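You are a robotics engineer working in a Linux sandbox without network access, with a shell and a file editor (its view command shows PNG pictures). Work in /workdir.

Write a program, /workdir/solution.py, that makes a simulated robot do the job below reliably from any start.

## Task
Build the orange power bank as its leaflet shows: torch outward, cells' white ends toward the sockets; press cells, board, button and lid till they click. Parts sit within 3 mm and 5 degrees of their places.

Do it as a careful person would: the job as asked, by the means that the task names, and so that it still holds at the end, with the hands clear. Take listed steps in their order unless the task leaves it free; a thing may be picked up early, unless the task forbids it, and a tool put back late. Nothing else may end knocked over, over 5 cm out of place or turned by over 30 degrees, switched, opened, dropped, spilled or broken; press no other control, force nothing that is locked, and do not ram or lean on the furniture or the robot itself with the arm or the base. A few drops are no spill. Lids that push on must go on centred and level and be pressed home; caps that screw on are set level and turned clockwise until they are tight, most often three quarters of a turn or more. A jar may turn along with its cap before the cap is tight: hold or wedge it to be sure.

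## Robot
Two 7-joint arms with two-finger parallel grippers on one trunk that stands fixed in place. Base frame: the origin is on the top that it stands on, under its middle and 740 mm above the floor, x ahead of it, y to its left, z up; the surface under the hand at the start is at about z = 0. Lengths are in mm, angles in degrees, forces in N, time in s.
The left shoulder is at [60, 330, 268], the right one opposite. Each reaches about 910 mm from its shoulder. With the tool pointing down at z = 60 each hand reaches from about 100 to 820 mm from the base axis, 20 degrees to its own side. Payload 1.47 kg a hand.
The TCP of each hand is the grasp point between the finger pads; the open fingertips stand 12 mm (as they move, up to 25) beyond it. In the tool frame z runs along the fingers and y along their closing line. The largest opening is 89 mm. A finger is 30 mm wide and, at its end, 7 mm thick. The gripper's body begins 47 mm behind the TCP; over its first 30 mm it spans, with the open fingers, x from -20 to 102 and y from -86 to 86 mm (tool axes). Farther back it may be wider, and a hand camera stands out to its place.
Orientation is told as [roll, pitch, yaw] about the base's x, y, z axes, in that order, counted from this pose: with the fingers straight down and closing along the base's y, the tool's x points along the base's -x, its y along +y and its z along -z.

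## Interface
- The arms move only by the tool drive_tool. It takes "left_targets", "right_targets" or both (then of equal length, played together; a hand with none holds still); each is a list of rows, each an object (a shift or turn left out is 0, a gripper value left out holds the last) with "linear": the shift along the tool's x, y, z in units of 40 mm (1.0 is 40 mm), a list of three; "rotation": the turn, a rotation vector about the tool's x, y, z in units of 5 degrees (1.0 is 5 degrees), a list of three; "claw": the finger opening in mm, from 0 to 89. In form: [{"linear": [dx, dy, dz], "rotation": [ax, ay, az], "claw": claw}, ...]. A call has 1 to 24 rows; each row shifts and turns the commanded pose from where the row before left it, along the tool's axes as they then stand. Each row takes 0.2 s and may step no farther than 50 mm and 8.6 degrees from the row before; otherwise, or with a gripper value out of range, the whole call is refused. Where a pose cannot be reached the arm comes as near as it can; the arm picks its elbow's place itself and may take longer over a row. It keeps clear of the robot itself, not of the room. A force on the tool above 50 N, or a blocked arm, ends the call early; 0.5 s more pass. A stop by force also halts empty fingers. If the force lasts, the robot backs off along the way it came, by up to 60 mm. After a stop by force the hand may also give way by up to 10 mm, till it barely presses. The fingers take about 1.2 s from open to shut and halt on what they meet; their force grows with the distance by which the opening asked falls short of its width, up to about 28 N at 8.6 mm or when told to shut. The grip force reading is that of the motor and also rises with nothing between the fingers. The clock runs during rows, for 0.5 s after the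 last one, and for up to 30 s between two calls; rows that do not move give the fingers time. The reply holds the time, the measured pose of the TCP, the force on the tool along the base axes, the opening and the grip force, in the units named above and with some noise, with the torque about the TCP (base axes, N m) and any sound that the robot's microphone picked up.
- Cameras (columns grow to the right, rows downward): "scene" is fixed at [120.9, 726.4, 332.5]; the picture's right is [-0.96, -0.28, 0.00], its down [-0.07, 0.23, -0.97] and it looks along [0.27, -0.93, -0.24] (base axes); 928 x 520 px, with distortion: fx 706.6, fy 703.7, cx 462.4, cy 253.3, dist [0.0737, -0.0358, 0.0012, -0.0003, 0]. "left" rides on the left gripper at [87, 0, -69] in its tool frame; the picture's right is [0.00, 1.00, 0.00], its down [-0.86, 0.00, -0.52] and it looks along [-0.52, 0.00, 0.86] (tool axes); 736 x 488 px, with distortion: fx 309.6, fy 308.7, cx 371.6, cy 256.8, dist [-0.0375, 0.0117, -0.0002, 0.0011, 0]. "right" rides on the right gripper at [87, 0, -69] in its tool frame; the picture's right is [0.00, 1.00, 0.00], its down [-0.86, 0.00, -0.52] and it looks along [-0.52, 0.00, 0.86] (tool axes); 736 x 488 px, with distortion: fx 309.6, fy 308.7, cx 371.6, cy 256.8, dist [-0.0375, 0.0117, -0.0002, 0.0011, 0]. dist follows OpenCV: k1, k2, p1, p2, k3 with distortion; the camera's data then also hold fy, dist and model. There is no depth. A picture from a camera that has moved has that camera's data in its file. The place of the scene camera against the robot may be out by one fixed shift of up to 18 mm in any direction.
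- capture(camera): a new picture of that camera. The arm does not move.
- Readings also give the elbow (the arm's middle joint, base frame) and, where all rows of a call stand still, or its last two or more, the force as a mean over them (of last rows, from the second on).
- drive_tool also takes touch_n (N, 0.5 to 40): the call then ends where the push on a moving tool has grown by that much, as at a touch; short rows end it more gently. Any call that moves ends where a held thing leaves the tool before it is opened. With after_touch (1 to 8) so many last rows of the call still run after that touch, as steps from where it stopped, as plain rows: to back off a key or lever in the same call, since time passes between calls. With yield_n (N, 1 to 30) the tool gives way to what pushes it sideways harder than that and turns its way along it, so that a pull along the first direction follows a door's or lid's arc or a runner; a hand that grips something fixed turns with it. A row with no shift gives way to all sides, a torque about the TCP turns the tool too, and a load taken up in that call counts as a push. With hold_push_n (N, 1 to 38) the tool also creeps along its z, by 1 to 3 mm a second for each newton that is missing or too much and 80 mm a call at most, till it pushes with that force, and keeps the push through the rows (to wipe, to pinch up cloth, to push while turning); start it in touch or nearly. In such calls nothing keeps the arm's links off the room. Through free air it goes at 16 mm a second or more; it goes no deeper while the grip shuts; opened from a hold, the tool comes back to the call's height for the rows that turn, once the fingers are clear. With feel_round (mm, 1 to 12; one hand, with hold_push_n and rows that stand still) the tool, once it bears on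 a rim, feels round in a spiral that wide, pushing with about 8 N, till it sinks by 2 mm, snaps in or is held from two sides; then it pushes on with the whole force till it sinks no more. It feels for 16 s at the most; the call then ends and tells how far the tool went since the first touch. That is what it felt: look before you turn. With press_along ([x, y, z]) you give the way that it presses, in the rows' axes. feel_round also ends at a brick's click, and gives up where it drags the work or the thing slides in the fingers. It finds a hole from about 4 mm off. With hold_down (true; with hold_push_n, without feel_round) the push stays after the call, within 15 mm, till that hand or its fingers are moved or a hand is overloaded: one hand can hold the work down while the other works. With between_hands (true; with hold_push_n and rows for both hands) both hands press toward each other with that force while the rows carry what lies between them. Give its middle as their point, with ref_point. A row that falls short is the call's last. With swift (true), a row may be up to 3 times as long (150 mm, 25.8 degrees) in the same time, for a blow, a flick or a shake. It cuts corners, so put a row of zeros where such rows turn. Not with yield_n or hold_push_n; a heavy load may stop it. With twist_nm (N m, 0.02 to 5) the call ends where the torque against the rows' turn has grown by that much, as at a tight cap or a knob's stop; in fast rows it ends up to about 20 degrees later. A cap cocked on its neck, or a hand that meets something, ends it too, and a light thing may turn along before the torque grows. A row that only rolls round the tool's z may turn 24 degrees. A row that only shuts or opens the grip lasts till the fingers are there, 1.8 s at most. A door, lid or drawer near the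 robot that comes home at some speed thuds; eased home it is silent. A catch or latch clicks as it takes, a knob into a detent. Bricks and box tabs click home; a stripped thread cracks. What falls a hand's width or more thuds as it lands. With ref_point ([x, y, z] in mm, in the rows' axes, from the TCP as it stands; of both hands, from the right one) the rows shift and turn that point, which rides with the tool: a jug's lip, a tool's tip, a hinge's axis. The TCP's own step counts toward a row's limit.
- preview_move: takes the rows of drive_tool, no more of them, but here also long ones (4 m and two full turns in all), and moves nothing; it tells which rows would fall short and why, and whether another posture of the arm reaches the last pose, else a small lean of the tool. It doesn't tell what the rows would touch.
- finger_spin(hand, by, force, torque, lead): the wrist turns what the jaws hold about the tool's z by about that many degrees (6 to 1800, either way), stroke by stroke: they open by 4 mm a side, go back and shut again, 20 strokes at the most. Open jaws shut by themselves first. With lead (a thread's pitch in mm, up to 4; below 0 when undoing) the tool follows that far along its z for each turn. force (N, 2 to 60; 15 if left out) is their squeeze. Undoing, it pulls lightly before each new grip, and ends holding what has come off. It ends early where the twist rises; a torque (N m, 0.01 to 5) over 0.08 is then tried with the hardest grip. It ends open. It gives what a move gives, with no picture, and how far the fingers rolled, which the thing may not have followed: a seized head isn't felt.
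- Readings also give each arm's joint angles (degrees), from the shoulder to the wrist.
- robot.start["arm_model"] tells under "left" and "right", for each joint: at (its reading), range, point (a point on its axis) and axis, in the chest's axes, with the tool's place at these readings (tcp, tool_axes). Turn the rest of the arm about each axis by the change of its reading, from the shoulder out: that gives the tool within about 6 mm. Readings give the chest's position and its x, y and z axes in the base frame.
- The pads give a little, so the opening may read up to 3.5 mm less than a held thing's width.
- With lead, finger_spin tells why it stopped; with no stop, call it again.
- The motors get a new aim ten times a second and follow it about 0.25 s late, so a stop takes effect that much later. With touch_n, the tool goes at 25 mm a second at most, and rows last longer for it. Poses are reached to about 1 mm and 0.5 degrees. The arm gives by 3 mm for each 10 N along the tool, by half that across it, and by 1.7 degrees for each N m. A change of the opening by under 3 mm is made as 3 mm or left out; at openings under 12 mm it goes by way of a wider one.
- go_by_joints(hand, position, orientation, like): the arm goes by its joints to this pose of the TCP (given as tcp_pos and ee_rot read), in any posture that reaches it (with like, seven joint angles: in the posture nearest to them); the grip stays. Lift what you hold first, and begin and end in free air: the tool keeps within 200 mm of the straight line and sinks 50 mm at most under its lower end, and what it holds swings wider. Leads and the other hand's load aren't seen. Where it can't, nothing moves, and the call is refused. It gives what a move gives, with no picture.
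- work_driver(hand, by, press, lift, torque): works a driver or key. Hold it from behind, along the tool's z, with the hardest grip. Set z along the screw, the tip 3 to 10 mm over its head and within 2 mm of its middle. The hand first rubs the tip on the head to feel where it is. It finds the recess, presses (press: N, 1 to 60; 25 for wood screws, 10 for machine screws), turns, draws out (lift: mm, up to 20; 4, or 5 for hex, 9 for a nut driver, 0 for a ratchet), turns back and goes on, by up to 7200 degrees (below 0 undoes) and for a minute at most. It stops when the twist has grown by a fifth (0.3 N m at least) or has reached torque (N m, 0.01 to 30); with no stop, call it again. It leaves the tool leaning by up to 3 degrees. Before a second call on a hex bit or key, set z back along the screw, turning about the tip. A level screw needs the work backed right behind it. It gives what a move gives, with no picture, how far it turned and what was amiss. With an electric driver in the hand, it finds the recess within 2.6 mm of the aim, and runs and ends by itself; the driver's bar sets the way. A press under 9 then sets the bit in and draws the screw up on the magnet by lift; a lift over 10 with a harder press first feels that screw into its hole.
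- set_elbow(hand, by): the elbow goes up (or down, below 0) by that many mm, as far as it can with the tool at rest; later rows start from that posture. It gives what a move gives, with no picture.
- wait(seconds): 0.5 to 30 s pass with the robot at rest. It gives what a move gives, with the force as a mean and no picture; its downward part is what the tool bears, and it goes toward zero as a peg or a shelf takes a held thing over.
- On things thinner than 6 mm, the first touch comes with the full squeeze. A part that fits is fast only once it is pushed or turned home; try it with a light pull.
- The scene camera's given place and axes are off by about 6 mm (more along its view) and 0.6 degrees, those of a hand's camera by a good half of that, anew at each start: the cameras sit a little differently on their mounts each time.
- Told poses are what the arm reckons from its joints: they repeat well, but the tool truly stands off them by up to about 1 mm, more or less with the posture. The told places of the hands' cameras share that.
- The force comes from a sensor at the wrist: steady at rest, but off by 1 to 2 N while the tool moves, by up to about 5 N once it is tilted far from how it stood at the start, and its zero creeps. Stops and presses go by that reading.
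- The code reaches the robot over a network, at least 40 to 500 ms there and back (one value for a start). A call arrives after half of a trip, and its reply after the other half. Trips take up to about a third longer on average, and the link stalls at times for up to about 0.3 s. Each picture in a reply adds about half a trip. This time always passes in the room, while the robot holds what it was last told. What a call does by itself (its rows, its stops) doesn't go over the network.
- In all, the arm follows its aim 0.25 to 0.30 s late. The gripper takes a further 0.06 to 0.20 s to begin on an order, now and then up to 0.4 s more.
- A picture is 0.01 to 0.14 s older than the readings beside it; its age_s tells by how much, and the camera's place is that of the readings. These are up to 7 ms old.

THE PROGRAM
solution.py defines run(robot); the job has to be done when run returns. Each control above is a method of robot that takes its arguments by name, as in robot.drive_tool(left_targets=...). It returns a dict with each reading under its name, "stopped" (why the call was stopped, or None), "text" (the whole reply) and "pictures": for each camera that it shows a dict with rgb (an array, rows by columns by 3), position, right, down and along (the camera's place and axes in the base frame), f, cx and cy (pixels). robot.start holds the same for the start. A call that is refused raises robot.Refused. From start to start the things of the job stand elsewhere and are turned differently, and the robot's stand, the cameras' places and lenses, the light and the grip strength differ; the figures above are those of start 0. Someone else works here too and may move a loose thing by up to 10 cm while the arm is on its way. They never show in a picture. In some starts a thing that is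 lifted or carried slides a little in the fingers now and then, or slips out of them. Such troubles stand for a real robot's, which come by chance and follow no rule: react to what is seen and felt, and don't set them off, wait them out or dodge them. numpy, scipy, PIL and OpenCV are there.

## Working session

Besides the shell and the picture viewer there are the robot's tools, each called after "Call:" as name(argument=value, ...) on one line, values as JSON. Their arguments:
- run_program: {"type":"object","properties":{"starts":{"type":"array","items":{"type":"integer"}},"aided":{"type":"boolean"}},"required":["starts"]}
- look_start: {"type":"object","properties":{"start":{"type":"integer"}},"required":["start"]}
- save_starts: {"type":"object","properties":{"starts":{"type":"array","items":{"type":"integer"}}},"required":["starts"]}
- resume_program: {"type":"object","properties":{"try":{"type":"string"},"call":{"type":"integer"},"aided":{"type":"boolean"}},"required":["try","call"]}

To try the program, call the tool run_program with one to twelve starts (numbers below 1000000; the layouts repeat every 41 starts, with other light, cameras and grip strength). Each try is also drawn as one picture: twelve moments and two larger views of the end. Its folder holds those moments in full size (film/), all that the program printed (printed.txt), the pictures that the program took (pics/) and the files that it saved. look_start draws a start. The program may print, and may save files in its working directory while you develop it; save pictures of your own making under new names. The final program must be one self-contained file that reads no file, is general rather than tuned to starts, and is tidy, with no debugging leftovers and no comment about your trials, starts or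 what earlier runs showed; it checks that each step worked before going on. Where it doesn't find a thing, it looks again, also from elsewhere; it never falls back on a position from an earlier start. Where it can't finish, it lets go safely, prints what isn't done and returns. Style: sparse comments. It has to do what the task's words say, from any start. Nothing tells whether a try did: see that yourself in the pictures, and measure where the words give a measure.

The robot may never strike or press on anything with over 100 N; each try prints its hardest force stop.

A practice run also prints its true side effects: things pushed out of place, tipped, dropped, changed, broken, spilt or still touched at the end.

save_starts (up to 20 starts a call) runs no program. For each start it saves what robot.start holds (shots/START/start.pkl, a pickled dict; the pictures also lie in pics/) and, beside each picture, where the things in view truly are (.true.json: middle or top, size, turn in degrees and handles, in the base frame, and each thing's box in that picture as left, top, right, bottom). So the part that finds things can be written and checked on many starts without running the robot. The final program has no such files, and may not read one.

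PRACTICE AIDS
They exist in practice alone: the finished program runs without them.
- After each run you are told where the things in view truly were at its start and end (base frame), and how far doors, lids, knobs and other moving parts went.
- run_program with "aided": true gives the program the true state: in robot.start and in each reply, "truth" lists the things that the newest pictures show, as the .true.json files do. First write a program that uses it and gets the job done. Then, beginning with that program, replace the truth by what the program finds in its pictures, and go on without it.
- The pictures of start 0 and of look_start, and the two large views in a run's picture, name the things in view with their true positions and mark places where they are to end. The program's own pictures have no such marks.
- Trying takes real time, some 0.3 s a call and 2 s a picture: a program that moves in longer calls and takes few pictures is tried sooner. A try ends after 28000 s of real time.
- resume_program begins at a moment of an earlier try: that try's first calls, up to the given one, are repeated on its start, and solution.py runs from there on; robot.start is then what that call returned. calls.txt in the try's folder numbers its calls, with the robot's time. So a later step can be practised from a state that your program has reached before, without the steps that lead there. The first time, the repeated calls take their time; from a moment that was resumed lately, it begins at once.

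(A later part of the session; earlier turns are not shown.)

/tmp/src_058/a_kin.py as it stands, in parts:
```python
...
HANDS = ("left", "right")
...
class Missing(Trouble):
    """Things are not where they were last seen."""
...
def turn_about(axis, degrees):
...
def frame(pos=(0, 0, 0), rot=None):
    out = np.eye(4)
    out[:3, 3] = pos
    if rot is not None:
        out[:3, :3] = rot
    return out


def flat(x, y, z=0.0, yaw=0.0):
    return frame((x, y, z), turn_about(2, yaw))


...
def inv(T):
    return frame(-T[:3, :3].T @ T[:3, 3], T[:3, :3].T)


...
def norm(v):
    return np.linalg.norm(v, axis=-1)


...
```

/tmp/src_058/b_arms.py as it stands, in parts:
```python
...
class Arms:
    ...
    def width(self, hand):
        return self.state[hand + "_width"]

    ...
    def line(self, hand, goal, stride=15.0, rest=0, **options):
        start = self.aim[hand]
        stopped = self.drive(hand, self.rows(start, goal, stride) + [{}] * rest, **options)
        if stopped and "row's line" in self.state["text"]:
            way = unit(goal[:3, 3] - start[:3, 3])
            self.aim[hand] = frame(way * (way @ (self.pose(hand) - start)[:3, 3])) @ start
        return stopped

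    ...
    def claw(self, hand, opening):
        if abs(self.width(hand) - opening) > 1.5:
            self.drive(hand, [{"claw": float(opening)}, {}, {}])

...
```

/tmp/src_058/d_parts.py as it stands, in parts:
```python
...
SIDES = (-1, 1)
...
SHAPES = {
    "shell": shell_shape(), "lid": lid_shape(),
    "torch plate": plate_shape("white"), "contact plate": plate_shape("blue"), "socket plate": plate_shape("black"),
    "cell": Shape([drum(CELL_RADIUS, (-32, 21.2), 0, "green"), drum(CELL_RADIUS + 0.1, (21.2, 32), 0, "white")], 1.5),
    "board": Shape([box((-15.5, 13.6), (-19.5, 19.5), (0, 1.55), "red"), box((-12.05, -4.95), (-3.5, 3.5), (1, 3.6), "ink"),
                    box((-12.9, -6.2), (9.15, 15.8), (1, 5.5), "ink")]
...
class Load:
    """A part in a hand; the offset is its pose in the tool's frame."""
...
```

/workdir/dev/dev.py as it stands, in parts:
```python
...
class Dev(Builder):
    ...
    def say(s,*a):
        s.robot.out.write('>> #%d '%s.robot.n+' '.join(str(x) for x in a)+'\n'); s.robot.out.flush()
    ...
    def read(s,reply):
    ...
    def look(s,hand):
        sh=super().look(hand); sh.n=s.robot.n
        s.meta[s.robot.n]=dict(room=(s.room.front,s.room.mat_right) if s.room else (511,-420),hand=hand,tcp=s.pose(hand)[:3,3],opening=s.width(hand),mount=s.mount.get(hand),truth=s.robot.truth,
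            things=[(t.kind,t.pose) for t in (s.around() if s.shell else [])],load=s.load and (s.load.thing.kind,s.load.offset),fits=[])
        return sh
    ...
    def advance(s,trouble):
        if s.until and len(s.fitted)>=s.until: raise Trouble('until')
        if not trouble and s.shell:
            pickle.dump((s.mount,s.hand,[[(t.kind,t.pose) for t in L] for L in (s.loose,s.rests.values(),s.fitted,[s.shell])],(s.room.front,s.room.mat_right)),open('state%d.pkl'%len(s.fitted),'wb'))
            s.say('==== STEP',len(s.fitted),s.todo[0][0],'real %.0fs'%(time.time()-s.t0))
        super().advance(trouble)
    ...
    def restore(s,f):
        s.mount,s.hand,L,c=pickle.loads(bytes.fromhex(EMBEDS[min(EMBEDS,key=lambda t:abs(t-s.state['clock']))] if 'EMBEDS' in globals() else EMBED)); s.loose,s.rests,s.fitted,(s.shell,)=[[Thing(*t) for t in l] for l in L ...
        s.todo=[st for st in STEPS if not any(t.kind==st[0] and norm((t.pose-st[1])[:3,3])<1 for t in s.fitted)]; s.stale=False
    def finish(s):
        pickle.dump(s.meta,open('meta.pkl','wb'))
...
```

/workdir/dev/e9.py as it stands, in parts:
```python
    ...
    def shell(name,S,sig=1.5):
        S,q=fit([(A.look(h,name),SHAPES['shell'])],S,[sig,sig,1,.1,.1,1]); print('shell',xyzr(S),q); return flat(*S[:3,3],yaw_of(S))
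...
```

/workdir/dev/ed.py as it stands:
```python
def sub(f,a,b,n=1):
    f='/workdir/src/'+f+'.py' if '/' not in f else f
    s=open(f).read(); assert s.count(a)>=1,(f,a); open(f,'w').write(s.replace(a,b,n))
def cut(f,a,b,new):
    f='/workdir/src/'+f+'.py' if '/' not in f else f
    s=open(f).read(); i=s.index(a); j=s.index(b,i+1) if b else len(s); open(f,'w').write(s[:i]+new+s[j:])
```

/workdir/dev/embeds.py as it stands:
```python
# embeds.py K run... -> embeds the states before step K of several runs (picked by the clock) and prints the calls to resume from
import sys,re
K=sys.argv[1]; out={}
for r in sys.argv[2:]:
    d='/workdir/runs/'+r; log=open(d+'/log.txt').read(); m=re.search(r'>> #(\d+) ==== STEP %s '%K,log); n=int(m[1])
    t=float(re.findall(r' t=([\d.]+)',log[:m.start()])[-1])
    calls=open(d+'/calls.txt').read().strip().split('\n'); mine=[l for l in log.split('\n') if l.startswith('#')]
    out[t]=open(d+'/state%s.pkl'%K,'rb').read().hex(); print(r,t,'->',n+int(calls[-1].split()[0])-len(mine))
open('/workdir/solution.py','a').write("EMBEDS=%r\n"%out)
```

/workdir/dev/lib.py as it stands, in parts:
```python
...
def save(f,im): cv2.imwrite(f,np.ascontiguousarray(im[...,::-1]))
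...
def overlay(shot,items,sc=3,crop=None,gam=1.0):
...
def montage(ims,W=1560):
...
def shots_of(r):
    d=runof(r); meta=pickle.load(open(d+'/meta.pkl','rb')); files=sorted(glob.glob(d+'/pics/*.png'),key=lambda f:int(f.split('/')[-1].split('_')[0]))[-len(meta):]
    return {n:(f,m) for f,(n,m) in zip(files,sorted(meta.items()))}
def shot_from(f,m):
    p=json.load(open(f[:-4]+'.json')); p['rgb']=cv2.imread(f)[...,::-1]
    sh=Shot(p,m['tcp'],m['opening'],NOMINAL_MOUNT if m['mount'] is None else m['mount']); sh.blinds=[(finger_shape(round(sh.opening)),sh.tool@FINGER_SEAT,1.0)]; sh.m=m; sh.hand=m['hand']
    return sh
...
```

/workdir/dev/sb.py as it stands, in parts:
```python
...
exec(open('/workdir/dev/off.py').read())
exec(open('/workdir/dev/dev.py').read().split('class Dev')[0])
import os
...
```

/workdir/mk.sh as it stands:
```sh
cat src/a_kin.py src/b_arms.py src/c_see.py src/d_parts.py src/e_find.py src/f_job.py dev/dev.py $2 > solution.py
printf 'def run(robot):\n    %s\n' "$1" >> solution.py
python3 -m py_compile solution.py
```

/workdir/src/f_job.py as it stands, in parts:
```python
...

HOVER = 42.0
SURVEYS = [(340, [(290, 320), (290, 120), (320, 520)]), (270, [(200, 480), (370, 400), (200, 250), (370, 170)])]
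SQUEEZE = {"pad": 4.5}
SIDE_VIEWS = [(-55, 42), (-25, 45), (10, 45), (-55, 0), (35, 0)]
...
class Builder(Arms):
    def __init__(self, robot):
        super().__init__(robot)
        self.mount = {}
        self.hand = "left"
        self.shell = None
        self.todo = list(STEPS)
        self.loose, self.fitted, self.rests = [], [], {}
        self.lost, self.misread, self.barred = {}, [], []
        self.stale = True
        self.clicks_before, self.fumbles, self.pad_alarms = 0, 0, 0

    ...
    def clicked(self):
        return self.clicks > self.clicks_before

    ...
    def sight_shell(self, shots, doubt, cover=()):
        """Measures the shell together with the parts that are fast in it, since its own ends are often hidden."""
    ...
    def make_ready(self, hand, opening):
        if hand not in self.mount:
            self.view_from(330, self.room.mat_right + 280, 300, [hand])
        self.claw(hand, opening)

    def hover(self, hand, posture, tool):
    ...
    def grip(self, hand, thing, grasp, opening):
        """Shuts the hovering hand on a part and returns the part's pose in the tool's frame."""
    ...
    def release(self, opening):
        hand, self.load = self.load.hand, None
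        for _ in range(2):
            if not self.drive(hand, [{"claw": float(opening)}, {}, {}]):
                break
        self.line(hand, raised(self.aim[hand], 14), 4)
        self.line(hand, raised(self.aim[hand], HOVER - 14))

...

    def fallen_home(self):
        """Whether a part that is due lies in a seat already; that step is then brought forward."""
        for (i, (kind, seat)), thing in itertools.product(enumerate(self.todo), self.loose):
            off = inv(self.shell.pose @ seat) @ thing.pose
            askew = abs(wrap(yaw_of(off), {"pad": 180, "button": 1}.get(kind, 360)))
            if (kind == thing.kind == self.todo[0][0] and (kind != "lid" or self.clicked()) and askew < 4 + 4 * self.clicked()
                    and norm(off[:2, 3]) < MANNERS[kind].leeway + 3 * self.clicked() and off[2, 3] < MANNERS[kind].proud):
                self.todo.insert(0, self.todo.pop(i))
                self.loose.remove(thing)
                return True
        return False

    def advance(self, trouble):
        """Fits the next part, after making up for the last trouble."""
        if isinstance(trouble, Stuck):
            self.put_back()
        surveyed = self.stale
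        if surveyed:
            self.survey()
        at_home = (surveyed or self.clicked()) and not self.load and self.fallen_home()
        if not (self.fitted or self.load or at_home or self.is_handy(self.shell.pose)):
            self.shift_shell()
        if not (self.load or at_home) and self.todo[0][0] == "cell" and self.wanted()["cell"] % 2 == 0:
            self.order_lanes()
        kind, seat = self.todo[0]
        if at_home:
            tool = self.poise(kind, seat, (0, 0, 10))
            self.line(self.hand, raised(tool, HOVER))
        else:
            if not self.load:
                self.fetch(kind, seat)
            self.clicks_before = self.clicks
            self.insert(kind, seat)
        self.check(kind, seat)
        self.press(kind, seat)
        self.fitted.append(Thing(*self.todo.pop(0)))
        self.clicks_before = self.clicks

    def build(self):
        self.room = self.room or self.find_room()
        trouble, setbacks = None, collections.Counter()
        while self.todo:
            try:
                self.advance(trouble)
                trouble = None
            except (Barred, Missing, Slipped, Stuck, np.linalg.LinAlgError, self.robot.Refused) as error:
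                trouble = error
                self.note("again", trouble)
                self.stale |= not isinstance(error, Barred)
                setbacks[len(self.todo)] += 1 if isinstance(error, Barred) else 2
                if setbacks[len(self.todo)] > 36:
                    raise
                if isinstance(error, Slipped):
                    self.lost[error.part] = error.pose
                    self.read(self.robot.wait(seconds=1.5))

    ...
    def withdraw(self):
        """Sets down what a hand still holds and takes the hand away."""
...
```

```bash
cd /workdir && cat src/e_find.py
```

```text
# ---------------------------------------------------------------- finding

def level_grid(z, x, y, step):
    return np.stack(np.meshgrid(np.arange(*x, step), np.arange(*y, step), [z], indexing="ij"), -1)[:, :, 0]


def beneath(thing, points, margin):
    """Whether points lie straight over or under a thing, grown by the margin."""
    points = apply(inv(thing.pose), np.asarray(points) * [1, 1, 0] - 20 * UP)
    return thing.shape.hides(1e5 * thing.pose[2, :3], points, margin)


def contrast(a, b, paint):
    return ramp(norm(a - b) / (np.minimum(a, b).mean(-1) + 40), *((0.05, 0.14) if paint == "foam" else (0.12, 0.3)))


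def on_plane(shot, z, x, y, step):
    """Points of a level grid and the colours seen there."""
    points = level_grid(z, x, y, step)
    seen = shot.shows(points.reshape(-1, 3)).reshape(points.shape[:2])
    return points, shot.colours(shot.pixels(points)) * seen[..., None]


def evenly_lit(shot):
    """A copy of the picture, scaled by how bright the mat shows in it."""
    shot, colours = copy.copy(shot), shot.rgb[::4, ::4]
    mat = colours[likeness(colours, "mat") > 0.8]
    if len(mat) > 300:
        shot.rgb = shot.rgb * np.float32(90 / np.median(mat.mean(1)))
    return shot


def mat_corner(shots):
    """The far right corner of the work mat."""
    mat = 0
    for shot in shots:
        points, colours = on_plane(shot, 0, (100, 640), (-1000, 100), 3)
        mat = np.maximum(mat, likeness(colours, "mat"))
    labels, _ = ndimage.label(ndimage.binary_opening(mat > 0.5, iterations=2))
    found = points[(labels > 0) & (np.bincount(labels.ravel())[labels] > 600)]
    if not len(found):
        raise Missing("the work mat is not to be seen")
    return np.percentile(found[:, 0], 99.5), np.percentile(found[:, 1], 0.3)


PATCHES = {
    "shell": [("orange", (-84, 84, 12), (-17, 17, 3), 7)],
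    "lid": [("orange", (-84, 40, 8), (-17, 17, 3), 15), ("black", (60.5, 65.5, 2), (-2.5, 2.5, 2), 15)],
    "torch plate": [("chalk", (0, 0, 1), (-16, 16, 4), z) for z in (14, 18)],
    "contact plate": [("blue", (0, 0, 1), (-16, 16, 4), z) for z in (14, 18)],
    "socket plate": [("soot", (0, 0, 1), (-16, 16, 4), z) for z in (14, 18)],
    "cell": [("green", (-27, 16, 6), (-4, 4, 2), 3), ("white", (25, 29, 2), (-4, 4, 2), 3)],
    "board": [("red", (-13, -3, 2), (-16, -7, 2), 1.5), ("red", (-3, -3, 1), (-16, 16, 4), 1.5), ("grey", (4, 11, 2), (-9, 9, 2), 8)],
    "button": [("yellow", (-3, 3, 2), (-3, 3, 2), z) for z in (4, 11)],
    "pad": [("foam", (-26, 26, 4), (-14, 14, 3), 3)],
    "lying torch plate": [("chalk", (-7, 7, 3), (s * 9, s * 17, 2), 2.5) for s in SIDES] + [("yellow", (1.5, 4.5, 2), (-1.5, 1.5, 2), 2.5)],
    "prone torch plate": [("chalk", (-7, 7, 3), (-17, 17, 7), 2.5)],
    "lying contact plate": [("blue", (-8, -5, 2), (-17, 17, 5), 2.5), ("blue", (-1, 7, 3), (-3, 3, 2), 2.5)],
    "lying socket plate": [("soot", (x, x, 1), (-17, 17, 5), 2.5) for x in (-8, -5, 7.5)],
    "prone board": [("red", (-11, 13, 5), (-16, 16, 5), 8.2)],
    "lying button": [("yellow", (-4, 4, 3), (-3, 3, 2), 8)],
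    "cell rest": [("white", (-22, 22, 3), (-65, 65, 5), 4)],
    "pad rest": [("grey", (-28, 28, 4), (-45, 45, 6), 8)],
}


class Pattern:
    """What a thing, with others on it, shows from above: painted spots, and spots astride its outline."""

    def __init__(self, things):
        self.spots, self.paints = np.zeros((0, 3)), np.zeros(0, str)
        for thing in things:
            bare = ~beneath(thing, self.spots, 1.0)
            rows = [(paint, (x, y, z)) for paint, xs, ys, z in PATCHES[thing.kind] for x in np.linspace(*xs) for y in np.linspace(*ys)]
            self.spots = np.vstack([self.spots[bare], apply(thing.pose, [p for _, p in rows])])
            self.paints = np.r_[self.paints[bare], [paint for paint, _ in rows]]
        counts = np.array([np.sum(self.paints == paint) for paint in self.paints])
        self.weights = counts ** -0.6 / np.sum(counts ** -0.6)
        self.paint = PATCHES[things[0].kind][0][0]
        corners = apply(things[0].pose, things[0].shape.corners)
        low, high = corners.min(0), corners.max(0)
        self.half, middle = (high - low)[:2] / 2, (high + low)[:2] / 2
        ways = [(u, s) for s in SIDES for u in (-0.7, -0.25, 0.25, 0.7)]
        ways = np.array(ways + [way[::-1] for way in ways])
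        outward = np.where(np.abs(ways) == 1, ways, 0)
        edge = middle + ways * self.half
        self.top = np.median(self.spots[self.paints == self.paint, 2])
        self.hub_paint = self.paints[np.argmin(norm(self.spots[:, :2] - middle))]
        self.hub_top = np.median(self.spots[self.paints == self.hub_paint, 2])
        self.rim = np.vstack([np.c_[edge + outward * out, np.full(len(edge), z)]
                              for out, z in ((-np.minimum(3, self.half), self.top), (4, high[2]), (4, low[2]))])

    def painted(self, colours):
        """How well each spot's colour goes with its paint."""
        out = np.zeros(colours.shape[:-1])
        for paint in set(self.paints):
            out[..., self.paints == paint] = likeness(colours[..., self.paints == paint, :], paint)
        return out

    def match(self, shots, pose):
        points = apply(pose, self.spots)
        weights = np.array([self.weights * shot.shows(points) for shot in shots])
        painted = self.painted(np.array([shot.colours(shot.pixels(points)[None])[0] for shot in shots]))
        return (weights * painted).sum() / (weights.sum() + 0.03)


def lens_glow(shots, pose):
    """How yellow the torch plate's outer face shows where its lens belongs."""
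    spots = apply(pose, [(-1.6, y, z) for y in (-2, 2) for z in (12, 15)])
    colours = [shot.colours(shot.pixels(spots)[None])[0].mean(0) for shot in shots if apply(inv(pose), shot.camera[:3, 3])[0] < -20]
    return max([((r + g) / 2 - b) / (r + g + b + 30) for r, g, b in colours], default=0.05)


class Chart:
    """Pictures from well above the table, searched for the things of the job."""

    def __init__(self, shots, room):
        self.shots, self.room = [evenly_lit(shot) for shot in shots], room
        self.x, self.y = (30, room.front + 25), (room.mat_right - 70, room.mat_right + 700)
        self.open, self.grounds = [], []
        for shot in self.shots:
            self.open.append(ndimage.binary_erosion(on_plane(shot, 10, self.x, self.y, 5)[1].any(2), iterations=2, border_value=1))
            small = cv2.resize(np.minimum(shot.rgb, 255).astype(np.uint8), None, fx=0.25, fy=0.25, interpolation=cv2.INTER_AREA)
            self.grounds.append(cv2.resize(cv2.medianBlur(small, 41), tuple(shot.size.tolist())).astype(np.float32))

    def views(self, points):
        """For each picture: the points' colours, the ground's colours there, and how much they count."""
        i, j = (np.clip(np.rint((points[..., k] - span[0]) / 5), 0, self.open[0].shape[k] - 1).astype(int) for k, span in enumerate((self.x, self.y)))
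        for shot, clear, ground in zip(self.shots, self.open, self.grounds):
            uv = shot.pixels(points).astype(np.float32)
            yield shot.colours(uv), sample(ground, uv), clear[i, j] * (350 / norm(points - shot.camera[:3, 3])) ** 4

    def shade(self, pose):
        points = apply(pose, level_grid(0, (-18, 19), (-3, 4), 3))
        sums = np.sum([((colours.mean(-1) * weight).sum(), weight.sum()) for colours, _, weight in self.views(points)], 0)
        return sums[0] / (sums[1] + 1e-3)

    def gap(self):
        """The middle of the largest patch of the table that no picture shows well, if there is one."""
        points = level_grid(10, (70, self.room.front), self.room.mat_right + np.array([-20, 640]), 10)
        blank = sum(weight for _, _, weight in self.views(points)) < 0.25
        for thing in FIXTURES:
            blank &= norm(points[..., :2] - thing.pose[:2, 3]) > 110
        depth = ndimage.distance_transform_edt(blank)
        return points[np.unravel_index(np.argmax(depth), depth.shape)][:2] if depth.max() > 2 else None

    def seeds(self, pattern, step):
        points = level_grid(pattern.hub_top, self.x, self.y, step)
        votes, total = 0, 1e-3
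        for colours, ground, weight in self.views(points):
            votes = votes + weight * likeness(colours, pattern.hub_paint) * contrast(colours, ground, pattern.hub_paint)
            total = total + weight
        near = ndimage.binary_dilation(votes / total > 0.45, iterations=1 + int(0.5 * pattern.half.min() / step))
        return points[near]

    def scores(self, pattern, places):
        """How well a pattern goes with the pictures at each (x, y, yaw)."""
        n = len(pattern.spots)
        points = np.vstack([pattern.spots, pattern.rim]) @ np.swapaxes(turn_about(2, places[:, 2]), 1, 2) + (places * [1, 1, 0])[:, None]
        sums = np.zeros((4, len(places)))
        for colours, _, weight in self.views(points.astype(np.float32)):
            painted = pattern.painted(colours[:, :n])
            inner, *outer = np.split(colours[:, n:], 3, 1)
            edged = np.maximum(*(contrast(inner, o, pattern.paint) for o in outer)) * np.maximum(likeness(inner, pattern.paint), 0.5)
            w, v = weight[:, :n] * pattern.weights, np.min(np.split(weight[:, n:], 3, 1), 0) / edged.shape[1]
            sums += [(w * painted).sum(1), w.sum(1), (v * edged).sum(1), v.sum(1)]
        return sums[0] / (sums[1] + 0.03) * sums[2] / (sums[3] + 0.03)

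    def candidates(self, pattern, count, others, supports=None, near=None):
        """The best few poses for a pattern, apart from each other and from other things, with their scores."""
        def remoteness(places):
            return 0 if near is None else np.minimum(norm(places[:, :2] - near), 250) / 1200

        step = np.clip(pattern.half.min() / 3.5, 2, 6)
        turn = min(45, np.degrees(2 * step / pattern.half.max()))
        seeds = self.seeds(pattern, step)
        for thing in others:
            seeds = seeds[~beneath(thing, seeds, 0.5 * pattern.half.min() + 2)]
        if supports:
            seeds = seeds[np.any([beneath(thing, seeds, pattern.half.max()) for thing in supports], 0)]
        places = np.array([(x, y, yaw) for x, y, _ in seeds for yaw in np.arange(0, 360, turn)]).reshape(-1, 3)
        scores = np.concatenate([self.scores(pattern, places[i:i + 4000]) for i in range(0, len(places), 4000)] + [[]]) - remoteness(places)
        nearby = np.array(list(itertools.product((0, -1, 1, -2, 2), repeat=3))) * [step, step, turn] / 4
        found = []
        while len(found) < count and len(scores) and scores.max() > 0.2:
            tries = places[np.argmax(scores)] + nearby
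            finer = self.scores(pattern, tries) - remoteness(tries)
            x, y, yaw = tries[np.argmax(finer)]
            found.append((finer.max(), flat(x, y, 0, yaw)))
            inside = np.abs(apply(inv(found[-1][1]), places * [1, 1, 0])[:, :2])
            scores[(inside < pattern.half + max(0.7 * pattern.half.min(), 6)).all(1)] = 0
        return found

    def measure(self, kind, guess, cover=(), doubt=3):
        sigma = (doubt, doubt, 0.25 if kind == "cell" else 0.1, 0.02, 0.02, {"button": 0.02, "cell": 4}.get(kind, doubt))
        blinds = [Thing(thing.kind, guess @ thing.pose) for thing in cover]
        return fit([(shot.among(blinds), SHAPES[kind]) for shot in self.shots], guess, sigma)

    def find(self, kind, stance, others, count=1, cover=(), least=0.42):
        """Up to so many things of a kind that stand in this way; cover gives parts that stand on or by it."""
        pattern = Pattern([Thing(kind, stance)] + [Thing(thing.kind, stance @ thing.pose) for thing in cover])
        found = []
        for score, place in self.candidates(pattern, count + 1, others) if count else ():
            guesses = [place @ stance @ turn for turn in [np.eye(4)] + MISTAKES.get(kind, [])]
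            pose, share = max((self.measure(kind, guess, cover) for guess in guesses), key=lambda f: f[1])
            self.note("find", kind, score, share, pose)
            if min(score, share) > least:
                found.append((score + share, Thing(kind, pose)))
        return [thing for _, thing in sorted(found, key=lambda f: -f[0])[:count]]

    def confirm(self, kind, guess):
        """The thing, if it is about there."""
        pose, share = self.measure(kind, guess)
        score = self.scores(Pattern([Thing(kind, flat(0, 0, pose[2, 3]))]), np.array([[*pose[:2, 3], yaw_of(pose)]]))[0]
        self.note("confirm", kind, score, share, pose)
        return [Thing(kind, pose)] if score > 0.3 and share > 0.35 else []

    def follow(self, thing):
        """The pose of a rest that may have been pushed a little."""
        cover = RESTING_PADS if thing.kind == "pad rest" else ()
        fits = [self.measure(thing.kind, thing.pose, cover)]
        if fits[0][1] < 0.6:
            fits += [self.measure(thing.kind, thing.pose @ flat(x, y), cover, 6) for x, y in itertools.product((0, -14, 14, -28, 28), repeat=2)]
        pose, share = max(fits, key=lambda f: f[1])
        self.note("confirm", thing.kind, fits[0][1], share, pose)
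        return pose if share > 0.6 else thing.pose

    def settle(self, thing, others):
        """Fits a guessed thing to the pictures and tells how well it suits them."""
        views = [(shot, thing.shape) for shot in self.shots]
        for shift in (3, 1.5):
            thing.pose, share = fit(views, thing.pose, thing.play(shift, shift if thing.stray else 0.3, 1.3 * shift))
        pattern = Pattern([Thing(thing.kind, np.eye(4))])
        free = np.all([t.shape.distance(apply(inv(t.pose) @ thing.pose, pattern.spots)) > -0.5 for t in others], 0)
        return share * pattern.match(self.shots, thing.pose) * free.mean()

    def hunt(self, part, last, things, wrong, slots, least):
        """A part that may lie anyhow, also on other things, or be at one of these slots; wrong are (thing, doubt) for earlier finds."""
        def rated(thing, bonus=0.0):
            merit = self.settle(thing, things)
            doubt = sum(weight for t, weight in wrong if t.kind == thing.kind and norm((thing.pose - t.pose)[:2, 3]) < 8)
            doubt += 0.2 * (thing.pose[0, 3] > self.room.front) + norm((thing.pose - last)[:2, 3]) / 2500
            self.note("hunt", thing.kind, bonus, merit, thing.pose)
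            return [(merit + bonus - doubt, merit, thing)] * int(merit > least)

        guesses, alike = [], FIXTURES + [thing for thing in things if thing.part == part]
        for kind in [part] + [kind for kind in FALLEN if FALLEN[kind].part == part and kind in PATCHES]:
            stances = [(z, flat(0, 0, z + RESTING.get(kind, 0))) for z in ((0, 4, 12) if kind in SLOTS else (0, 6, 12, 20))]
            for z, stance in stances + [(0, ON_END)] * (kind in SLOTS):
                found = self.candidates(Pattern([Thing(kind, stance)]), 3, alike if z else FIXTURES + things, things if z > 4 else None, last[:2, 3])
                for score, place in found:
                    turned = kind in SLOTS and place[:2, 0] @ last[:2, 0] < 0
                    guesses.append((score, Thing(kind, place @ flat(0, 0, 0, 180 * turned) @ stance, kind not in SLOTS or z > 4)))
        found = [f for pose in slots for y in (-4, 4) for f in rated(Thing(part, pose @ flat(0, y), part not in SLOTS), 0.12)]
        found += [f for _, thing in sorted(guesses, key=lambda guess: -guess[0])[:12] for f in rated(thing)]
        for _, merit, thing in sorted(found, key=lambda f: -f[0])[:1]:
            if merit < 0.7 and thing.kind not in SLOTS:
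                found += [f for pose in leanings(thing) for f in rated(Thing(thing.kind, pose, True), -0.04)]
        return [Thing(thing.kind, thing.pose, True) for _, _, thing in sorted(found, key=lambda f: -f[0])[:1]]


def leanings(thing):
    """Poses in which a thing leans steeply, with its top about where it is now."""
    top = np.array([0, 0, thing.shape.corners[:, 2].max()])
    for axis, side in itertools.product((0,) if thing.kind == "lid" else (1,) if thing.part in ("cell", "button") else (0, 1), SIDES):
        pose = flat(*apply(thing.pose, top), yaw_of(thing.pose)) @ frame(rot=turn_about(axis, 28 * side)) @ frame(-top)
        yield raised(pose, max(0, -apply(pose, thing.shape.corners)[:, 2].min()))


def find_as_laid_out(chart, fitted, wanted, rests):
    """The shell and the loose parts among those wanted. Brings the rests, kept by their kind, up to date."""
    shells = chart.find("shell", flat(0, 0), FIXTURES, cover=fitted, least=0.6 - 0.025 * len(fitted))
    loose = chart.find("lid", flat(0, 0), FIXTURES + shells, wanted["lid"], least=0.5)

    def taken(*kinds):
        return FIXTURES + shells + loose + [rests[kind] for kind in kinds if kind in rests]

    rests.update((thing.kind, thing) for thing in chart.find("cell rest", flat(0, 0), taken(), least=0.7))
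    loose += chart.find("cell", flat(0, 0, CELL_RADIUS + 1), taken(), wanted["cell"])
    plates = [kind for kind in RACK if wanted[kind]]
    for kind in [kind for kind in ("contact plate", "socket plate") if kind in plates][:1]:
        beside = [Thing(k, inv(RACK[kind]) @ RACK[k]) for k in plates if k != kind]
        for plate in chart.find(kind, flat(0, 0, 4), taken(), cover=beside):
            turned = not beside and "plate rest" in rests and rests["plate rest"].pose[:2, 0] @ plate.pose[:2, 0] < 0
            rests["plate rest"] = Thing("plate rest", plate.pose @ flat(0, 0, 0, 180 * turned) @ inv(RACK[kind]))
    for kind in plates if "plate rest" in rests else ():
        loose += chart.confirm(kind, rests["plate rest"].pose @ RACK[kind])
    for board in chart.find("board", flat(0, 0, 13), taken("plate rest"), wanted["board"]):
        rests["board rest"] = Thing("board rest", board.pose @ flat(-0.8, 0, -13))
        loose.append(board)
    loose += chart.find("button", flat(0, 0), taken("plate rest"), wanted["button"])
    for rest in chart.find("pad rest", flat(0, 0), taken("plate rest", "cell rest", "board rest"), min(wanted["pad"], 1), RESTING_PADS, 0.52):
        rests["pad rest"] = rest
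        for pad in (rest.pose @ pad.pose for pad in RESTING_PADS):
            if chart.shade(raised(pad, 3)) < 0.89 * chart.shade(raised(rest.pose, 3)):
                loose.append(Thing("pad", chart.measure("pad", pad)[0]))
    return shells, loose
```

```bash
cd /workdir && grep -n -E '^   (find|hunt|confirm)|calibrated|stock' runs/064_start137/log.txt | head -70 | cut -c1-120; grep calibrated runs/059_start137/log.txt
cat > /tmp/v.py <<'E'
exec(open('/workdir/dev/lib.py').read())
S=shots_of('064_start137'); ks=[k for k in S if 160<k<=173]; print(ks)
f=S[ks[-1]][1]['fits'][0]; ims=[]
for k in ks:
    sh=shot_from(*S[k]); ims.append(overlay(sh,[(SHAPES['lid'],f[3]),(SHAPES['lid'],f[2])],sc=1.5))
print(f[2],f[3]); save('/tmp/o.png',montage(ims))
E
python3 /tmp/v.py
```

```text
58:   find shell 0.33 0.35 [ 303.69 -107.94   -0.04]
59:   find lid 0.78 0.44 [314.94 139.87  -0.06]
60:   find lid 0.45 0.08 [244.5  108.78  -0.  ]
61:   find cell rest 0.80 0.39 [308.79  45.15  -0.02]
62:   find cell rest 0.71 0.34 [ 471.04 -317.51    0.02]
63:   confirm cell rest 0.39 0.40 [308.87  45.06  -0.23]
64:   confirm plate rest 0.11 0.38 [ 273.79 -319.59   -0.17]
65:   confirm board rest 0.11 0.45 [ 344.9  -269.1    -0.02]
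66:   confirm pad rest 0.02 0.05 [ 487.57 -173.37   -0.02]
67:   hunt lid 0.00 0.49 [313.91 150.5  -15.08]
68:   hunt lid 0.00 0.35 [312.31 143.35  -4.53]
69:   hunt lid 0.00 0.11 [315.91 150.01  13.35]
70:   hunt lid 0.00 0.06 [318.98 141.03  19.94]
71:   hunt lid 0.00 0.13 [ 535.65 -274.2    19.12]
72:   hunt lid 0.00 0.03 [250.48 106.79  14.39]
73:   hunt lid -0.04 0.08 [316.62 153.91   7.88]
74:   hunt lid -0.04 0.28 [315.07 145.09   1.25]
75:>> #30 stock 5 1 {}
122:   find shell 0.31 0.45 [ 302.78 -102.03   -0.01]
123:   find shell 0.30 0.02 [112.62 195.31   0.  ]
124:   find lid 0.66 0.22 [299.68 155.33  -0.03]
125:   find lid 0.34 0.07 [377.19 104.23   0.  ]
126:   find cell rest 0.72 0.39 [ 470.88 -317.53    0.02]
127:   find cell rest 0.67 0.20 [309.52  54.33  -0.03]
128:   confirm cell rest 0.33 0.36 [301.6   43.91  -0.23]
129:   confirm plate rest 0.13 0.39 [ 273.68 -318.41   -0.15]
130:   confirm board rest 0.15 0.50 [ 344.45 -269.02   -0.03]
131:   confirm pad rest 0.00 0.18 [ 478.1  -221.43   -0.02]
132:   hunt lid 0.00 0.63 [294.   151.62 -14.15]
133:   hunt lid 0.00 0.18 [299.53 140.86   2.97]
134:   hunt lid 0.00 0.08 [305.4  160.87  14.57]
135:   hunt lid 0.00 0.14 [306.1  138.7   15.34]
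136:   hunt lid 0.00 0.04 [368.18 110.46  11.53]
137:   hunt lid -0.04 0.20 [288.02 147.68   9.03]
138:   hunt lid -0.04 0.12 [301.06 159.71  13.49]
139:>> #54 stock 5 0 {}
164:   find shell 0.29 0.40 [ 303.78 -111.61   -0.02]
165:   find lid 0.60 0.27 [299.18 152.15  -0.12]
166:   find lid 0.30 0.07 [354.95 109.17  -0.  ]
167:   find cell rest 0.64 0.37 [ 461.94 -316.61   -0.03]
168:   find cell rest 0.59 0.28 [463.17 165.79  -0.02]
169:   confirm cell rest 0.27 0.30 [304.87  44.32  -0.27]
170:   confirm plate rest 0.11 0.31 [ 273.08 -325.89   -0.18]
171:   confirm board rest 0.10 0.36 [ 344.54 -265.94   -0.06]
172:   confirm pad rest 0.00 0.04 [ 453.96 -239.54   -0.01]
173:   hunt lid 0.00 0.74 [294.22 151.16 -12.93]
174:   hunt lid 0.00 0.25 [294.85 145.36  -3.26]
175:   hunt lid 0.00 0.07 [304.82 161.87  15.76]
176:   hunt lid 0.00 0.16 [302.82 138.61  11.79]
177:   hunt lid 0.00 0.03 [356.99 113.45  11.77]
178:   hunt lid 0.00 0.03 [355.58 109.96   0.52]
179:>> #68 stock 9 0 {}
239:   find shell 0.44 0.42 [ 300.92 -107.06    0.04]
240:   find shell 0.35 0.04 [125.17 188.55   0.  ]
241:   find lid 0.87 0.26 [310.55 147.09  -0.24]
242:   find lid 0.36 0.03 [391.49 103.12   0.  ]
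243:   find cell rest 0.92 0.38 [305.34  45.59  -0.06]
244:   find cell rest 0.82 0.50 [ 462.6  -330.46   -0.04]
245:   confirm cell rest 0.38 0.38 [305.44  45.57  -0.22]
246:   confirm plate rest 0.08 0.47 [ 270.64 -329.63   -0.12]
247:   confirm board rest 0.10 0.53 [ 344.53 -277.47    0.02]
248:   confirm pad rest 0.00 0.07 [ 484.26 -239.12   -0.02]
249:   hunt lid 0.00 0.55 [313.2  149.     5.47]
250:   hunt lid 0.00 0.55 [313.2  149.     5.47]
251:   hunt lid 0.00 0.55 [313.2  149.     5.47]
252:   hunt lid 0.00 0.55 [313.21 149.     5.47]
253:   hunt lid 0.00 0.01 [398.23  96.7    5.07]
254:   hunt lid 0.00 0.01 [388.51 104.06  -1.82]
255:   hunt lid -0.04 0.34 [313.87 146.92  11.71]
256:   hunt lid -0.04 0.54 [313.25 148.98   5.41]
>> #16 calibrated left 0.98 [-3.09  3.55  6.51  0.11  0.29 -0.1 ]
>> #575 calibrated right 0.99 [ 1.34  3.09 -2.21 -0.2   0.08 -0.01]
[166, 170, 173]
[[   0.15    0.99    0.01  223.93]
 [  -0.99    0.15    0.02 -108.95]
 [   0.02   -0.01    1.      6.26]
 [   0.      0.      0.      1.  ]] [[   0.15    0.99   -0.    230.16]
 [  -0.99    0.15   -0.   -111.52]
 [  -0.      0.01    1.      3.96]
 [   0.      0.      0.      1.  ]]
```

View /tmp/o.png

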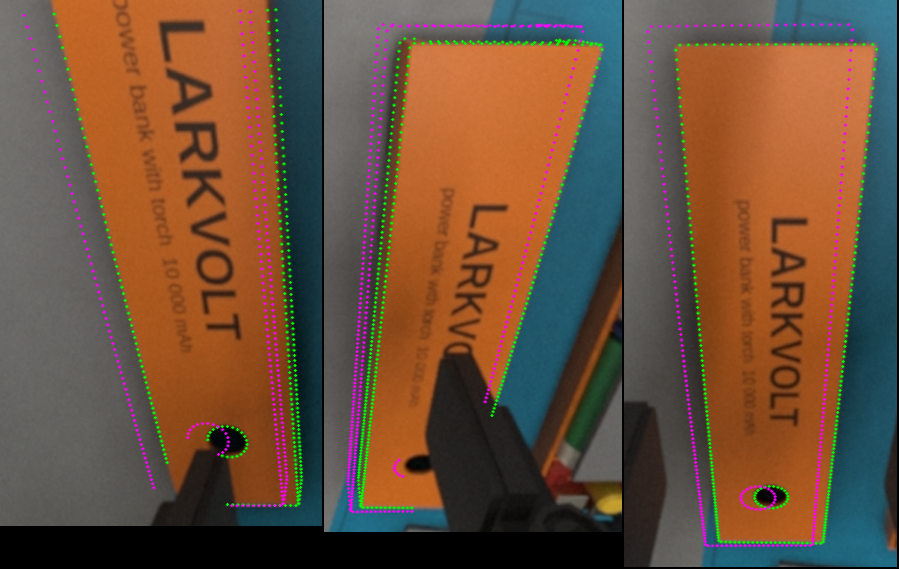

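```bash
cd /workdir && python3 - <<'E'
p='/workdir/dev/embeds.py'; s=open(p).read()
s=s.replace("""t=float(re.findall(r' t=([\\d.]+)',log[:m.start()])[-1])""","""t=tuple(eval(re.findall(r' p=(\\[[^]]*\\])',log[:m.start()])[-1]))""")
open(p,'w').write(s)
p='/workdir/dev/dev.py'; s=open(p).read()
s=s.replace("key=lambda t:abs(t-s.state['clock'])","key=lambda t:min(norm(np.array(t)-s.state[h+'_tcp_pos']) for h in HANDS)")
s=s.replace("        if not trouble and s.shell:","        if not trouble and s.shell and s.todo:")
open(p,'w').write(s)
exec(open('/workdir/dev/ed.py').read())
sub('f_job','''    def fallen_home(self):''','''    def rock(self):
        """Tips the closed bank a little onto either end, so that a plate that leans in its slot falls upright."""
        plan = self.plan([self.shell], [(self.shell.pose, 0)])
        if not plan.hand:
            raise Missing("no hand reaches round the closed bank")
        hand, opening = plan.hand, plan.pick.opening
        self.make_ready(hand, opening)
        self.hover(hand, plan.pick.posture, self.shell.pose @ plan.grasp.pose)
        self.claw(hand, opening)
        self.sight_shell([self.look(hand)], 2.5)
        offset = self.grip(hand, self.shell, plan.grasp, opening)
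        self.load, home = Load(hand, self.shell, plan.grasp, offset, self.width(hand)), self.aim[hand]
        for end in SIDES:
            edge = self.shell.pose @ flat(94 * end, 0)
            self.line(hand, edge @ frame(rot=turn_about(1, ROCKING * end)) @ inv(edge) @ home, 0.6, rest=2)
            self.line(hand, home, 0.6, rest=2)
        self.release(opening)
        self.settled = True

    def fallen_home(self):''')
sub('f_job','''        at_home = (surveyed or self.clicked())''','''        if not self.todo:
            return self.rock()
        at_home = (surveyed or self.clicked())''')
sub('f_job','''        while self.todo:
            try:''','''        while not self.settled:
            try:''')
sub('f_job','''        self.stale = True
        self.clicks_before''','''        self.stale, self.settled = True, False
        self.clicks_before''')
sub('f_job','''HOVER = 42.0
''','''HOVER = 42.0
ROCKING = 4.0
''')
E
sh mk.sh 'B=Dev(robot); B.verbose=True; attempt(B,state=1)'; python3 dev/embeds.py 11 057_start125 057_start129 059_start136 059_start137 059_start139 059_start140 059_start167
```

```text
057_start125 (144.1, -165.2, 85.2) -> 556
057_start129 (187.6, -134.5, 85.4) -> 665
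059_start136 (307.9, -149.6, 85.1) -> 459
059_start137 (306.0, -131.6, 84.7) -> 610
059_start139 (354.0, -357.8, 84.7) -> 540
059_start140 (338.9, -393.8, 87.6) -> 507
059_start167 (263.4, -346.7, 86.8) -> 537
```

Call:
resume_program(try="057_start125", call=556, aided=true)

```text
start 125: the program ran to its end; ended at 955 s after 75 calls; force stops 0; side effects: none; picture: runs/065_start125/film.png
truly, at the start (base frame, mm): orange bank shell middle [125.0, -162.0, 6.0], turned -100.0 degrees; white torch plate middle [257.0, -269.0, 15.0], turned -96.0 degrees; blue contact plate middle [253.0, -307.0, 15.0], turned -96.0 degrees; black socket plate middle [249.0, -345.0, 15.0], turned -96.0 degrees; grey foam pad middle [359.0, -370.0, 15.0], turned -95.0 degrees; grey foam pad middle [421.0, -376.0, 15.0], turned -95.0 degrees; green battery cell middle [419.0, -67.0, 9.0], turned 85.0 degrees; green battery cell middle [155.0, 92.0, 9.0], turned -54.0 degrees; green battery cell middle [248.0, -189.0, 9.0], turned 109.0 degrees; green battery cell middle [308.0, -117.0, 9.0], turned -85.0 degrees; red power board middle [435.0, -191.0, 17.0], turned -71.0 degrees; yellow push button middle [371.0, -277.0, 7.0], turned -64.0 degrees; orange bank lid middle [453.0, 148.0, 7.0], turned 15.0 degrees; leaflet middle [619.0, -130.0, 133.0], turned -90.0 degrees; foam pad rest middle [390.0, -373.0, 7.0], turned -95.0 degrees; power board rest middle [435.0, -190.0, 7.0], turned -71.0 degrees
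truly, at the end (base frame, mm): orange bank shell middle [142.0, -147.0, 6.0], turned -86.0 degrees; white torch plate middle [135.0, -57.0, 14.0], turned -86.0 degrees; red power board middle [148.0, -218.0, 14.0], turned -85.0 degrees; yellow push button middle [147.0, -210.0, 21.0], turned -128.0 degrees; orange bank lid middle [142.0, -147.0, 20.0], turned -86.0 degrees; leaflet middle [619.0, 450.0, 133.0], turned -90.0 degrees
DONE {'torch plate': 0, 'socket plate': 0}
```

Call:
resume_program(try="059_start136", call=459, aided=true)

```text
start 136: the program ran to its end; ended at 758 s after 69 calls; force stops 0; side effects: none; picture: runs/066_start136/film.png
truly, at the start (base frame, mm): orange bank shell middle [309.0, -130.0, 6.0], turned -84.0 degrees; white torch plate middle [256.0, -257.0, 15.0], turned -89.0 degrees; blue contact plate middle [256.0, -295.0, 15.0], turned -89.0 degrees; black socket plate middle [257.0, -333.0, 15.0], turned -89.0 degrees; grey foam pad middle [413.0, -298.0, 15.0], turned -88.0 degrees; grey foam pad middle [475.0, -295.0, 15.0], turned -88.0 degrees; green battery cell middle [169.0, -139.0, 9.0], turned -113.0 degrees; green battery cell middle [165.0, -217.0, 9.0], turned -26.0 degrees; green battery cell middle [99.0, 48.0, 9.0], turned 109.0 degrees; green battery cell middle [470.0, -32.0, 9.0], turned -89.0 degrees; red power board middle [331.0, -306.0, 17.0], turned -86.0 degrees; yellow push button middle [303.0, -379.0, 7.0], turned -65.0 degrees; orange bank lid middle [402.0, -137.0, 7.0], turned -96.0 degrees; grey plate rest middle [256.0, -295.0, 5.0], turned -89.0 degrees; power board rest middle [331.0, -305.0, 7.0], turned -86.0 degrees; leaflet middle [619.0, -111.0,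 133.0], turned -89.0 degrees
truly, at the end (base frame, mm): orange bank shell middle [308.0, -133.0, 6.0], turned -83.0 degrees; orange bank lid middle [308.0, -133.0, 20.0], turned -83.0 degrees; purple back cover middle [325.0, 450.0, 35.0], turned -90.0 degrees; leaflet middle [619.0, 450.0, 133.0], turned -90.0 degrees; clamped phone middle [329.0, 450.0, 19.0], turned -90.0 degrees; red scrap tray middle [380.0, 605.0, 10.0], turned -90.0 degrees; port board rest middle [265.0, 585.0, 7.0], turned -90.0 degrees
DONE {'torch plate': 0, 'socket plate': 0}
```

Call:
resume_program(try="059_start137", call=610, aided=true)

```text
start 137: the program ran to its end; ended at 1051 s after 66 calls; force stops 0; side effects: none; picture: runs/067_start137/film.png
truly, at the start (base frame, mm): orange bank shell middle [302.0, -113.0, 6.0], turned -81.0 degrees; white torch plate middle [275.0, -258.0, 15.0], turned -92.0 degrees; blue contact plate middle [274.0, -296.0, 15.0], turned -92.0 degrees; black socket plate middle [273.0, -333.0, 15.0], turned -92.0 degrees; grey foam pad middle [410.0, -319.0, 15.0], turned -91.0 degrees; grey foam pad middle [472.0, -320.0, 15.0], turned -91.0 degrees; green battery cell middle [121.0, 38.0, 9.0], turned -146.0 degrees; green battery cell middle [443.0, -26.0, 9.0], turned 30.0 degrees; green battery cell middle [456.0, -162.0, 9.0], turned -53.0 degrees; green battery cell middle [130.0, -151.0, 9.0], turned 63.0 degrees; red power board middle [345.0, -281.0, 17.0], turned -90.0 degrees; yellow push button middle [236.0, -187.0, 7.0], turned 153.0 degrees; orange bank lid middle [313.0, 145.0, 7.0], turned -7.0 degrees; foam pad rest middle [441.0, -319.0, 7.0], turned -91.0 degrees; power board rest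 middle [345.0, -280.0, 7.0], turned -90.0 degrees; grey plate rest middle [274.0, -296.0, 5.0], turned -92.0 degrees
truly, at the end (base frame, mm): orange bank shell middle [304.0, -114.0, 6.0], turned -81.0 degrees; white torch plate middle [291.0, -25.0, 14.0], turned -81.0 degrees; yellow push button middle [314.0, -176.0, 21.0], turned 119.0 degrees; orange bank lid middle [304.0, -114.0, 20.0], turned -81.0 degrees; purple back cover middle [325.0, 450.0, 35.0], turned -90.0 degrees; leaflet middle [619.0, 450.0, 133.0], turned -90.0 degrees; clamped phone middle [329.0, 450.0, 19.0], turned -90.0 degrees; red scrap tray middle [380.0, 605.0, 10.0], turned -90.0 degrees; port board rest middle [265.0, 585.0, 7.0], turned -90.0 degrees
DONE {'torch plate': 0}
```

```bash
cd /workdir && for r in runs/06[567]_*; do echo $r; grep -E '^>>' $r/log.txt | cut -c1-130 | uniq -f3 | awk '/ pressed lid/{f=1} f' | head -30; done
```

```text
runs/065_start125
>> #54 pressed lid [-1.12  0.09 -0.09 -0.1  -0.2  -0.03] (array([ 0.5,  2.1, 13.3]), True) 
>> #55 TRUE [142.0, -147.0, 6.0] 0  to +0.3 +0.3 z14 t0 co +0.8 +0.1 z14 t0 so -1.2 +0.8 z14 t8 li +0.0 +0.0 z20 t0
>> #63 shell  [ 1.   -0.3  -0.41 -0.    0.01 -0.1 ] 1.0 | true-fit [-0.4  0.5 -0. ] -0 tilt 0
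>> #64 TRUE [142.0, -147.0, 6.0] 0  to +0.3 +0.3 z14 t0 co +0.8 +0.1 z14 t0 so -1.2 +0.8 z14 t8 li +0.0 +0.0 z20 t0
>> #66 TRUE [142.0, -147.0, 6.0] 0  to +0.3 +0.3 z14 t0 co +0.8 +0.1 z14 t0 so -1.2 +0.8 z14 t9 li +0.0 +0.0 z20 t0
>> #66 shut shell [ 0.59  0.15  0.53  0.2  -0.   -0.03] (46.2, 22.6, array([ 0.1, -0.9,  0.2])) 
>> #67 TILT torch plate 4 x+0.3 step 12 shell tilt 4
>> #67 TRUE [142.0, -146.0, 12.0] 4  to +0.3 +0.3 z14 t4 co -0.2 +0.2 z19 t4 so -2.2 +0.8 z25 t13 li -1.0 +0.1 z25 t4
>> #68 TILT torch plate 0 x+0.3 step 12 shell tilt 0
>> #68 TRUE [142.0, -147.0, 6.0] 0  to +0.3 +0.3 z14 t0 co -0.2 +0.2 z14 t0 so -2.2 +0.8 z14 t9 li +0.0 +0.0 z20 t0
>> #69 TILT socket plate 4 x+0.8 step 12 shell tilt 4
>> #69 TRUE [143.0, -148.0, 12.0] 4  to +1.2 -0.8 z26 t4 co +0.8 +0.1 z21 t4 so +0.8 +0.6 z14 t4 li +1.0 -0.1 z26 t4
>> #70 TILT socket plate 0 x-0.2 step 12 shell tilt 0
>> #70 TRUE [142.0, -147.0, 6.0] 0  to +0.2 -0.7 z14 t0 co -0.2 +0.2 z14 t0 so -0.2 +0.7 z14 t0 li +0.0 +0.0 z20 t0
runs/066_start136
>> #50 pressed lid [-1.02 -1.07  0.53  0.6  -0.1   0.02] (array([-3.3, -3.4, 23.3]), True) 
>> #51 TRUE [308.0, -133.0, 6.0] 0  to +0.8 -0.1 z14 t0 co +0.7 -0.0 z14 t0 so +0.2 -0.1 z14 t0 li +0.0 +0.0 z20 t0
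>> #57 shell  [ 0.69  0.16 -0.26 -0.    0.07  0.06] 1.0 | true-fit [1.6 0.4 0.3] 0 tilt 0
>> #58 TRUE [308.0, -133.0, 6.0] 0  to +0.8 -0.1 z14 t0 co +0.7 -0.0 z14 t0 so +0.2 -0.1 z14 t0 li +0.0 +0.0 z20 t0
>> #60 shut shell [-0.58 -0.28  0.3   0.    0.1  -0.01] (46.4, 22.4, array([ 0.2, -1.4,  0.2])) 
>> #61 TILT torch plate 4 x-0.2 step 12 shell tilt 4
>> #61 TRUE [308.0, -132.0, 12.0] 4  to -0.2 +0.1 z14 t4 co -0.3 +0.1 z18 t4 so -0.8 +0.1 z25 t4 li -1.0 +0.1 z25 t4
>> #62 TILT torch plate 0 x+0.8 step 12 shell tilt 0
>> #62 TRUE [308.0, -133.0, 6.0] 0  to +0.8 -0.1 z14 t0 co +0.7 -0.0 z14 t0 so +0.2 -0.1 z14 t0 li +0.0 +0.0 z20 t0
>> #63 TILT socket plate 4 x+1.2 step 12 shell tilt 4
>> #63 TRUE [308.0, -134.0, 12.0] 4  to +0.9 +0.9 z25 t4 co +0.8 +1.0 z21 t4 so +1.2 -0.2 z14 t4 li +1.0 -0.1 z26 t4
>> #64 TILT socket plate 0 x+0.2 step 12 shell tilt 0
>> #64 TRUE [308.0, -133.0, 6.0] 0  to +0.9 +0.9 z14 t0 co +0.7 -0.0 z14 t0 so +0.2 -0.1 z14 t0 li +0.0 +0.0 z20 t0
runs/067_start137
>> #47 pressed lid [ 1.04  1.19 -0.07 -0.1   0.   -0.19] (array([-3.1,  0.1, 14.4]), True) 
>> #48 TRUE [304.0, -114.0, 6.0] 0  to +0.4 +0.1 z14 t0 co +0.5 -0.5 z14 t0 li +0.0 -0.0 z20 t0
>> #54 shell  [ 0.72  1.06  0.17 -0.    0.04  0.05] 1.0 | true-fit [ 0.6 -0.  -0.5] 0 tilt 0
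>> #55 TRUE [304.0, -114.0, 6.0] 0  to +0.4 +0.1 z14 t0 co +0.5 -0.5 z14 t0 li +0.0 -0.0 z20 t0
>> #57 shut shell [ 0.16  0.59 -0.47  0.1  -0.1  -0.04] (46.4, 21.9, array([ 0.8,  0.5, -0.6])) 
>> #58 TILT torch plate 4 x-0.6 step 12 shell tilt 4
>> #58 TRUE [304.0, -114.0, 12.0] 4  to -0.6 +0.3 z14 t4 co -0.3 +0.7 z18 t4 li -1.0 +0.2 z25 t4
>> #59 TILT torch plate 0 x-0.6 step 12 shell tilt 0
>> #59 TRUE [304.0, -115.0, 6.0] 0  to -0.6 +0.3 z14 t0 co -0.3 +0.7 z14 t0 li +0.0 +0.0 z20 t0
>> #60 TRUE [304.0, -115.0, 12.0] 4  to +0.4 +0.1 z25 t4 co +0.7 +0.5 z21 t4 li +1.0 -0.2 z25 t4
>> #61 TRUE [304.0, -114.0, 6.0] 0  to +0.5 +1.1 z14 t0 co +0.7 +0.5 z14 t0 li +0.0 -0.0 z20 t0
```

```bash
cd /workdir && cat > /tmp/x.py <<'E'
def trial(robot):
    global ROCKING,SIDES
    B=Dev(robot); B.verbose=True; B.restore(1); B.build()
    for amp,sides in [(10,(-1,1)),(10,(1,-1))]*3:
        ROCKING,SIDES=amp,sides; B.rock(); B.say('TIPPED',B.tilts)
        ROCKING,SIDES=4.0,(-1,1); B.rock(); B.say('ROCKED',B.tilts)
    B.withdraw(); B.finish()
E
sh mk.sh 'trial(robot)' /tmp/x.py; python3 dev/embeds.py 11 057_start125 059_start136 059_start137 >/dev/null; grep -c ' so ' runs/067_start137/log.txt
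```

```text
7
```

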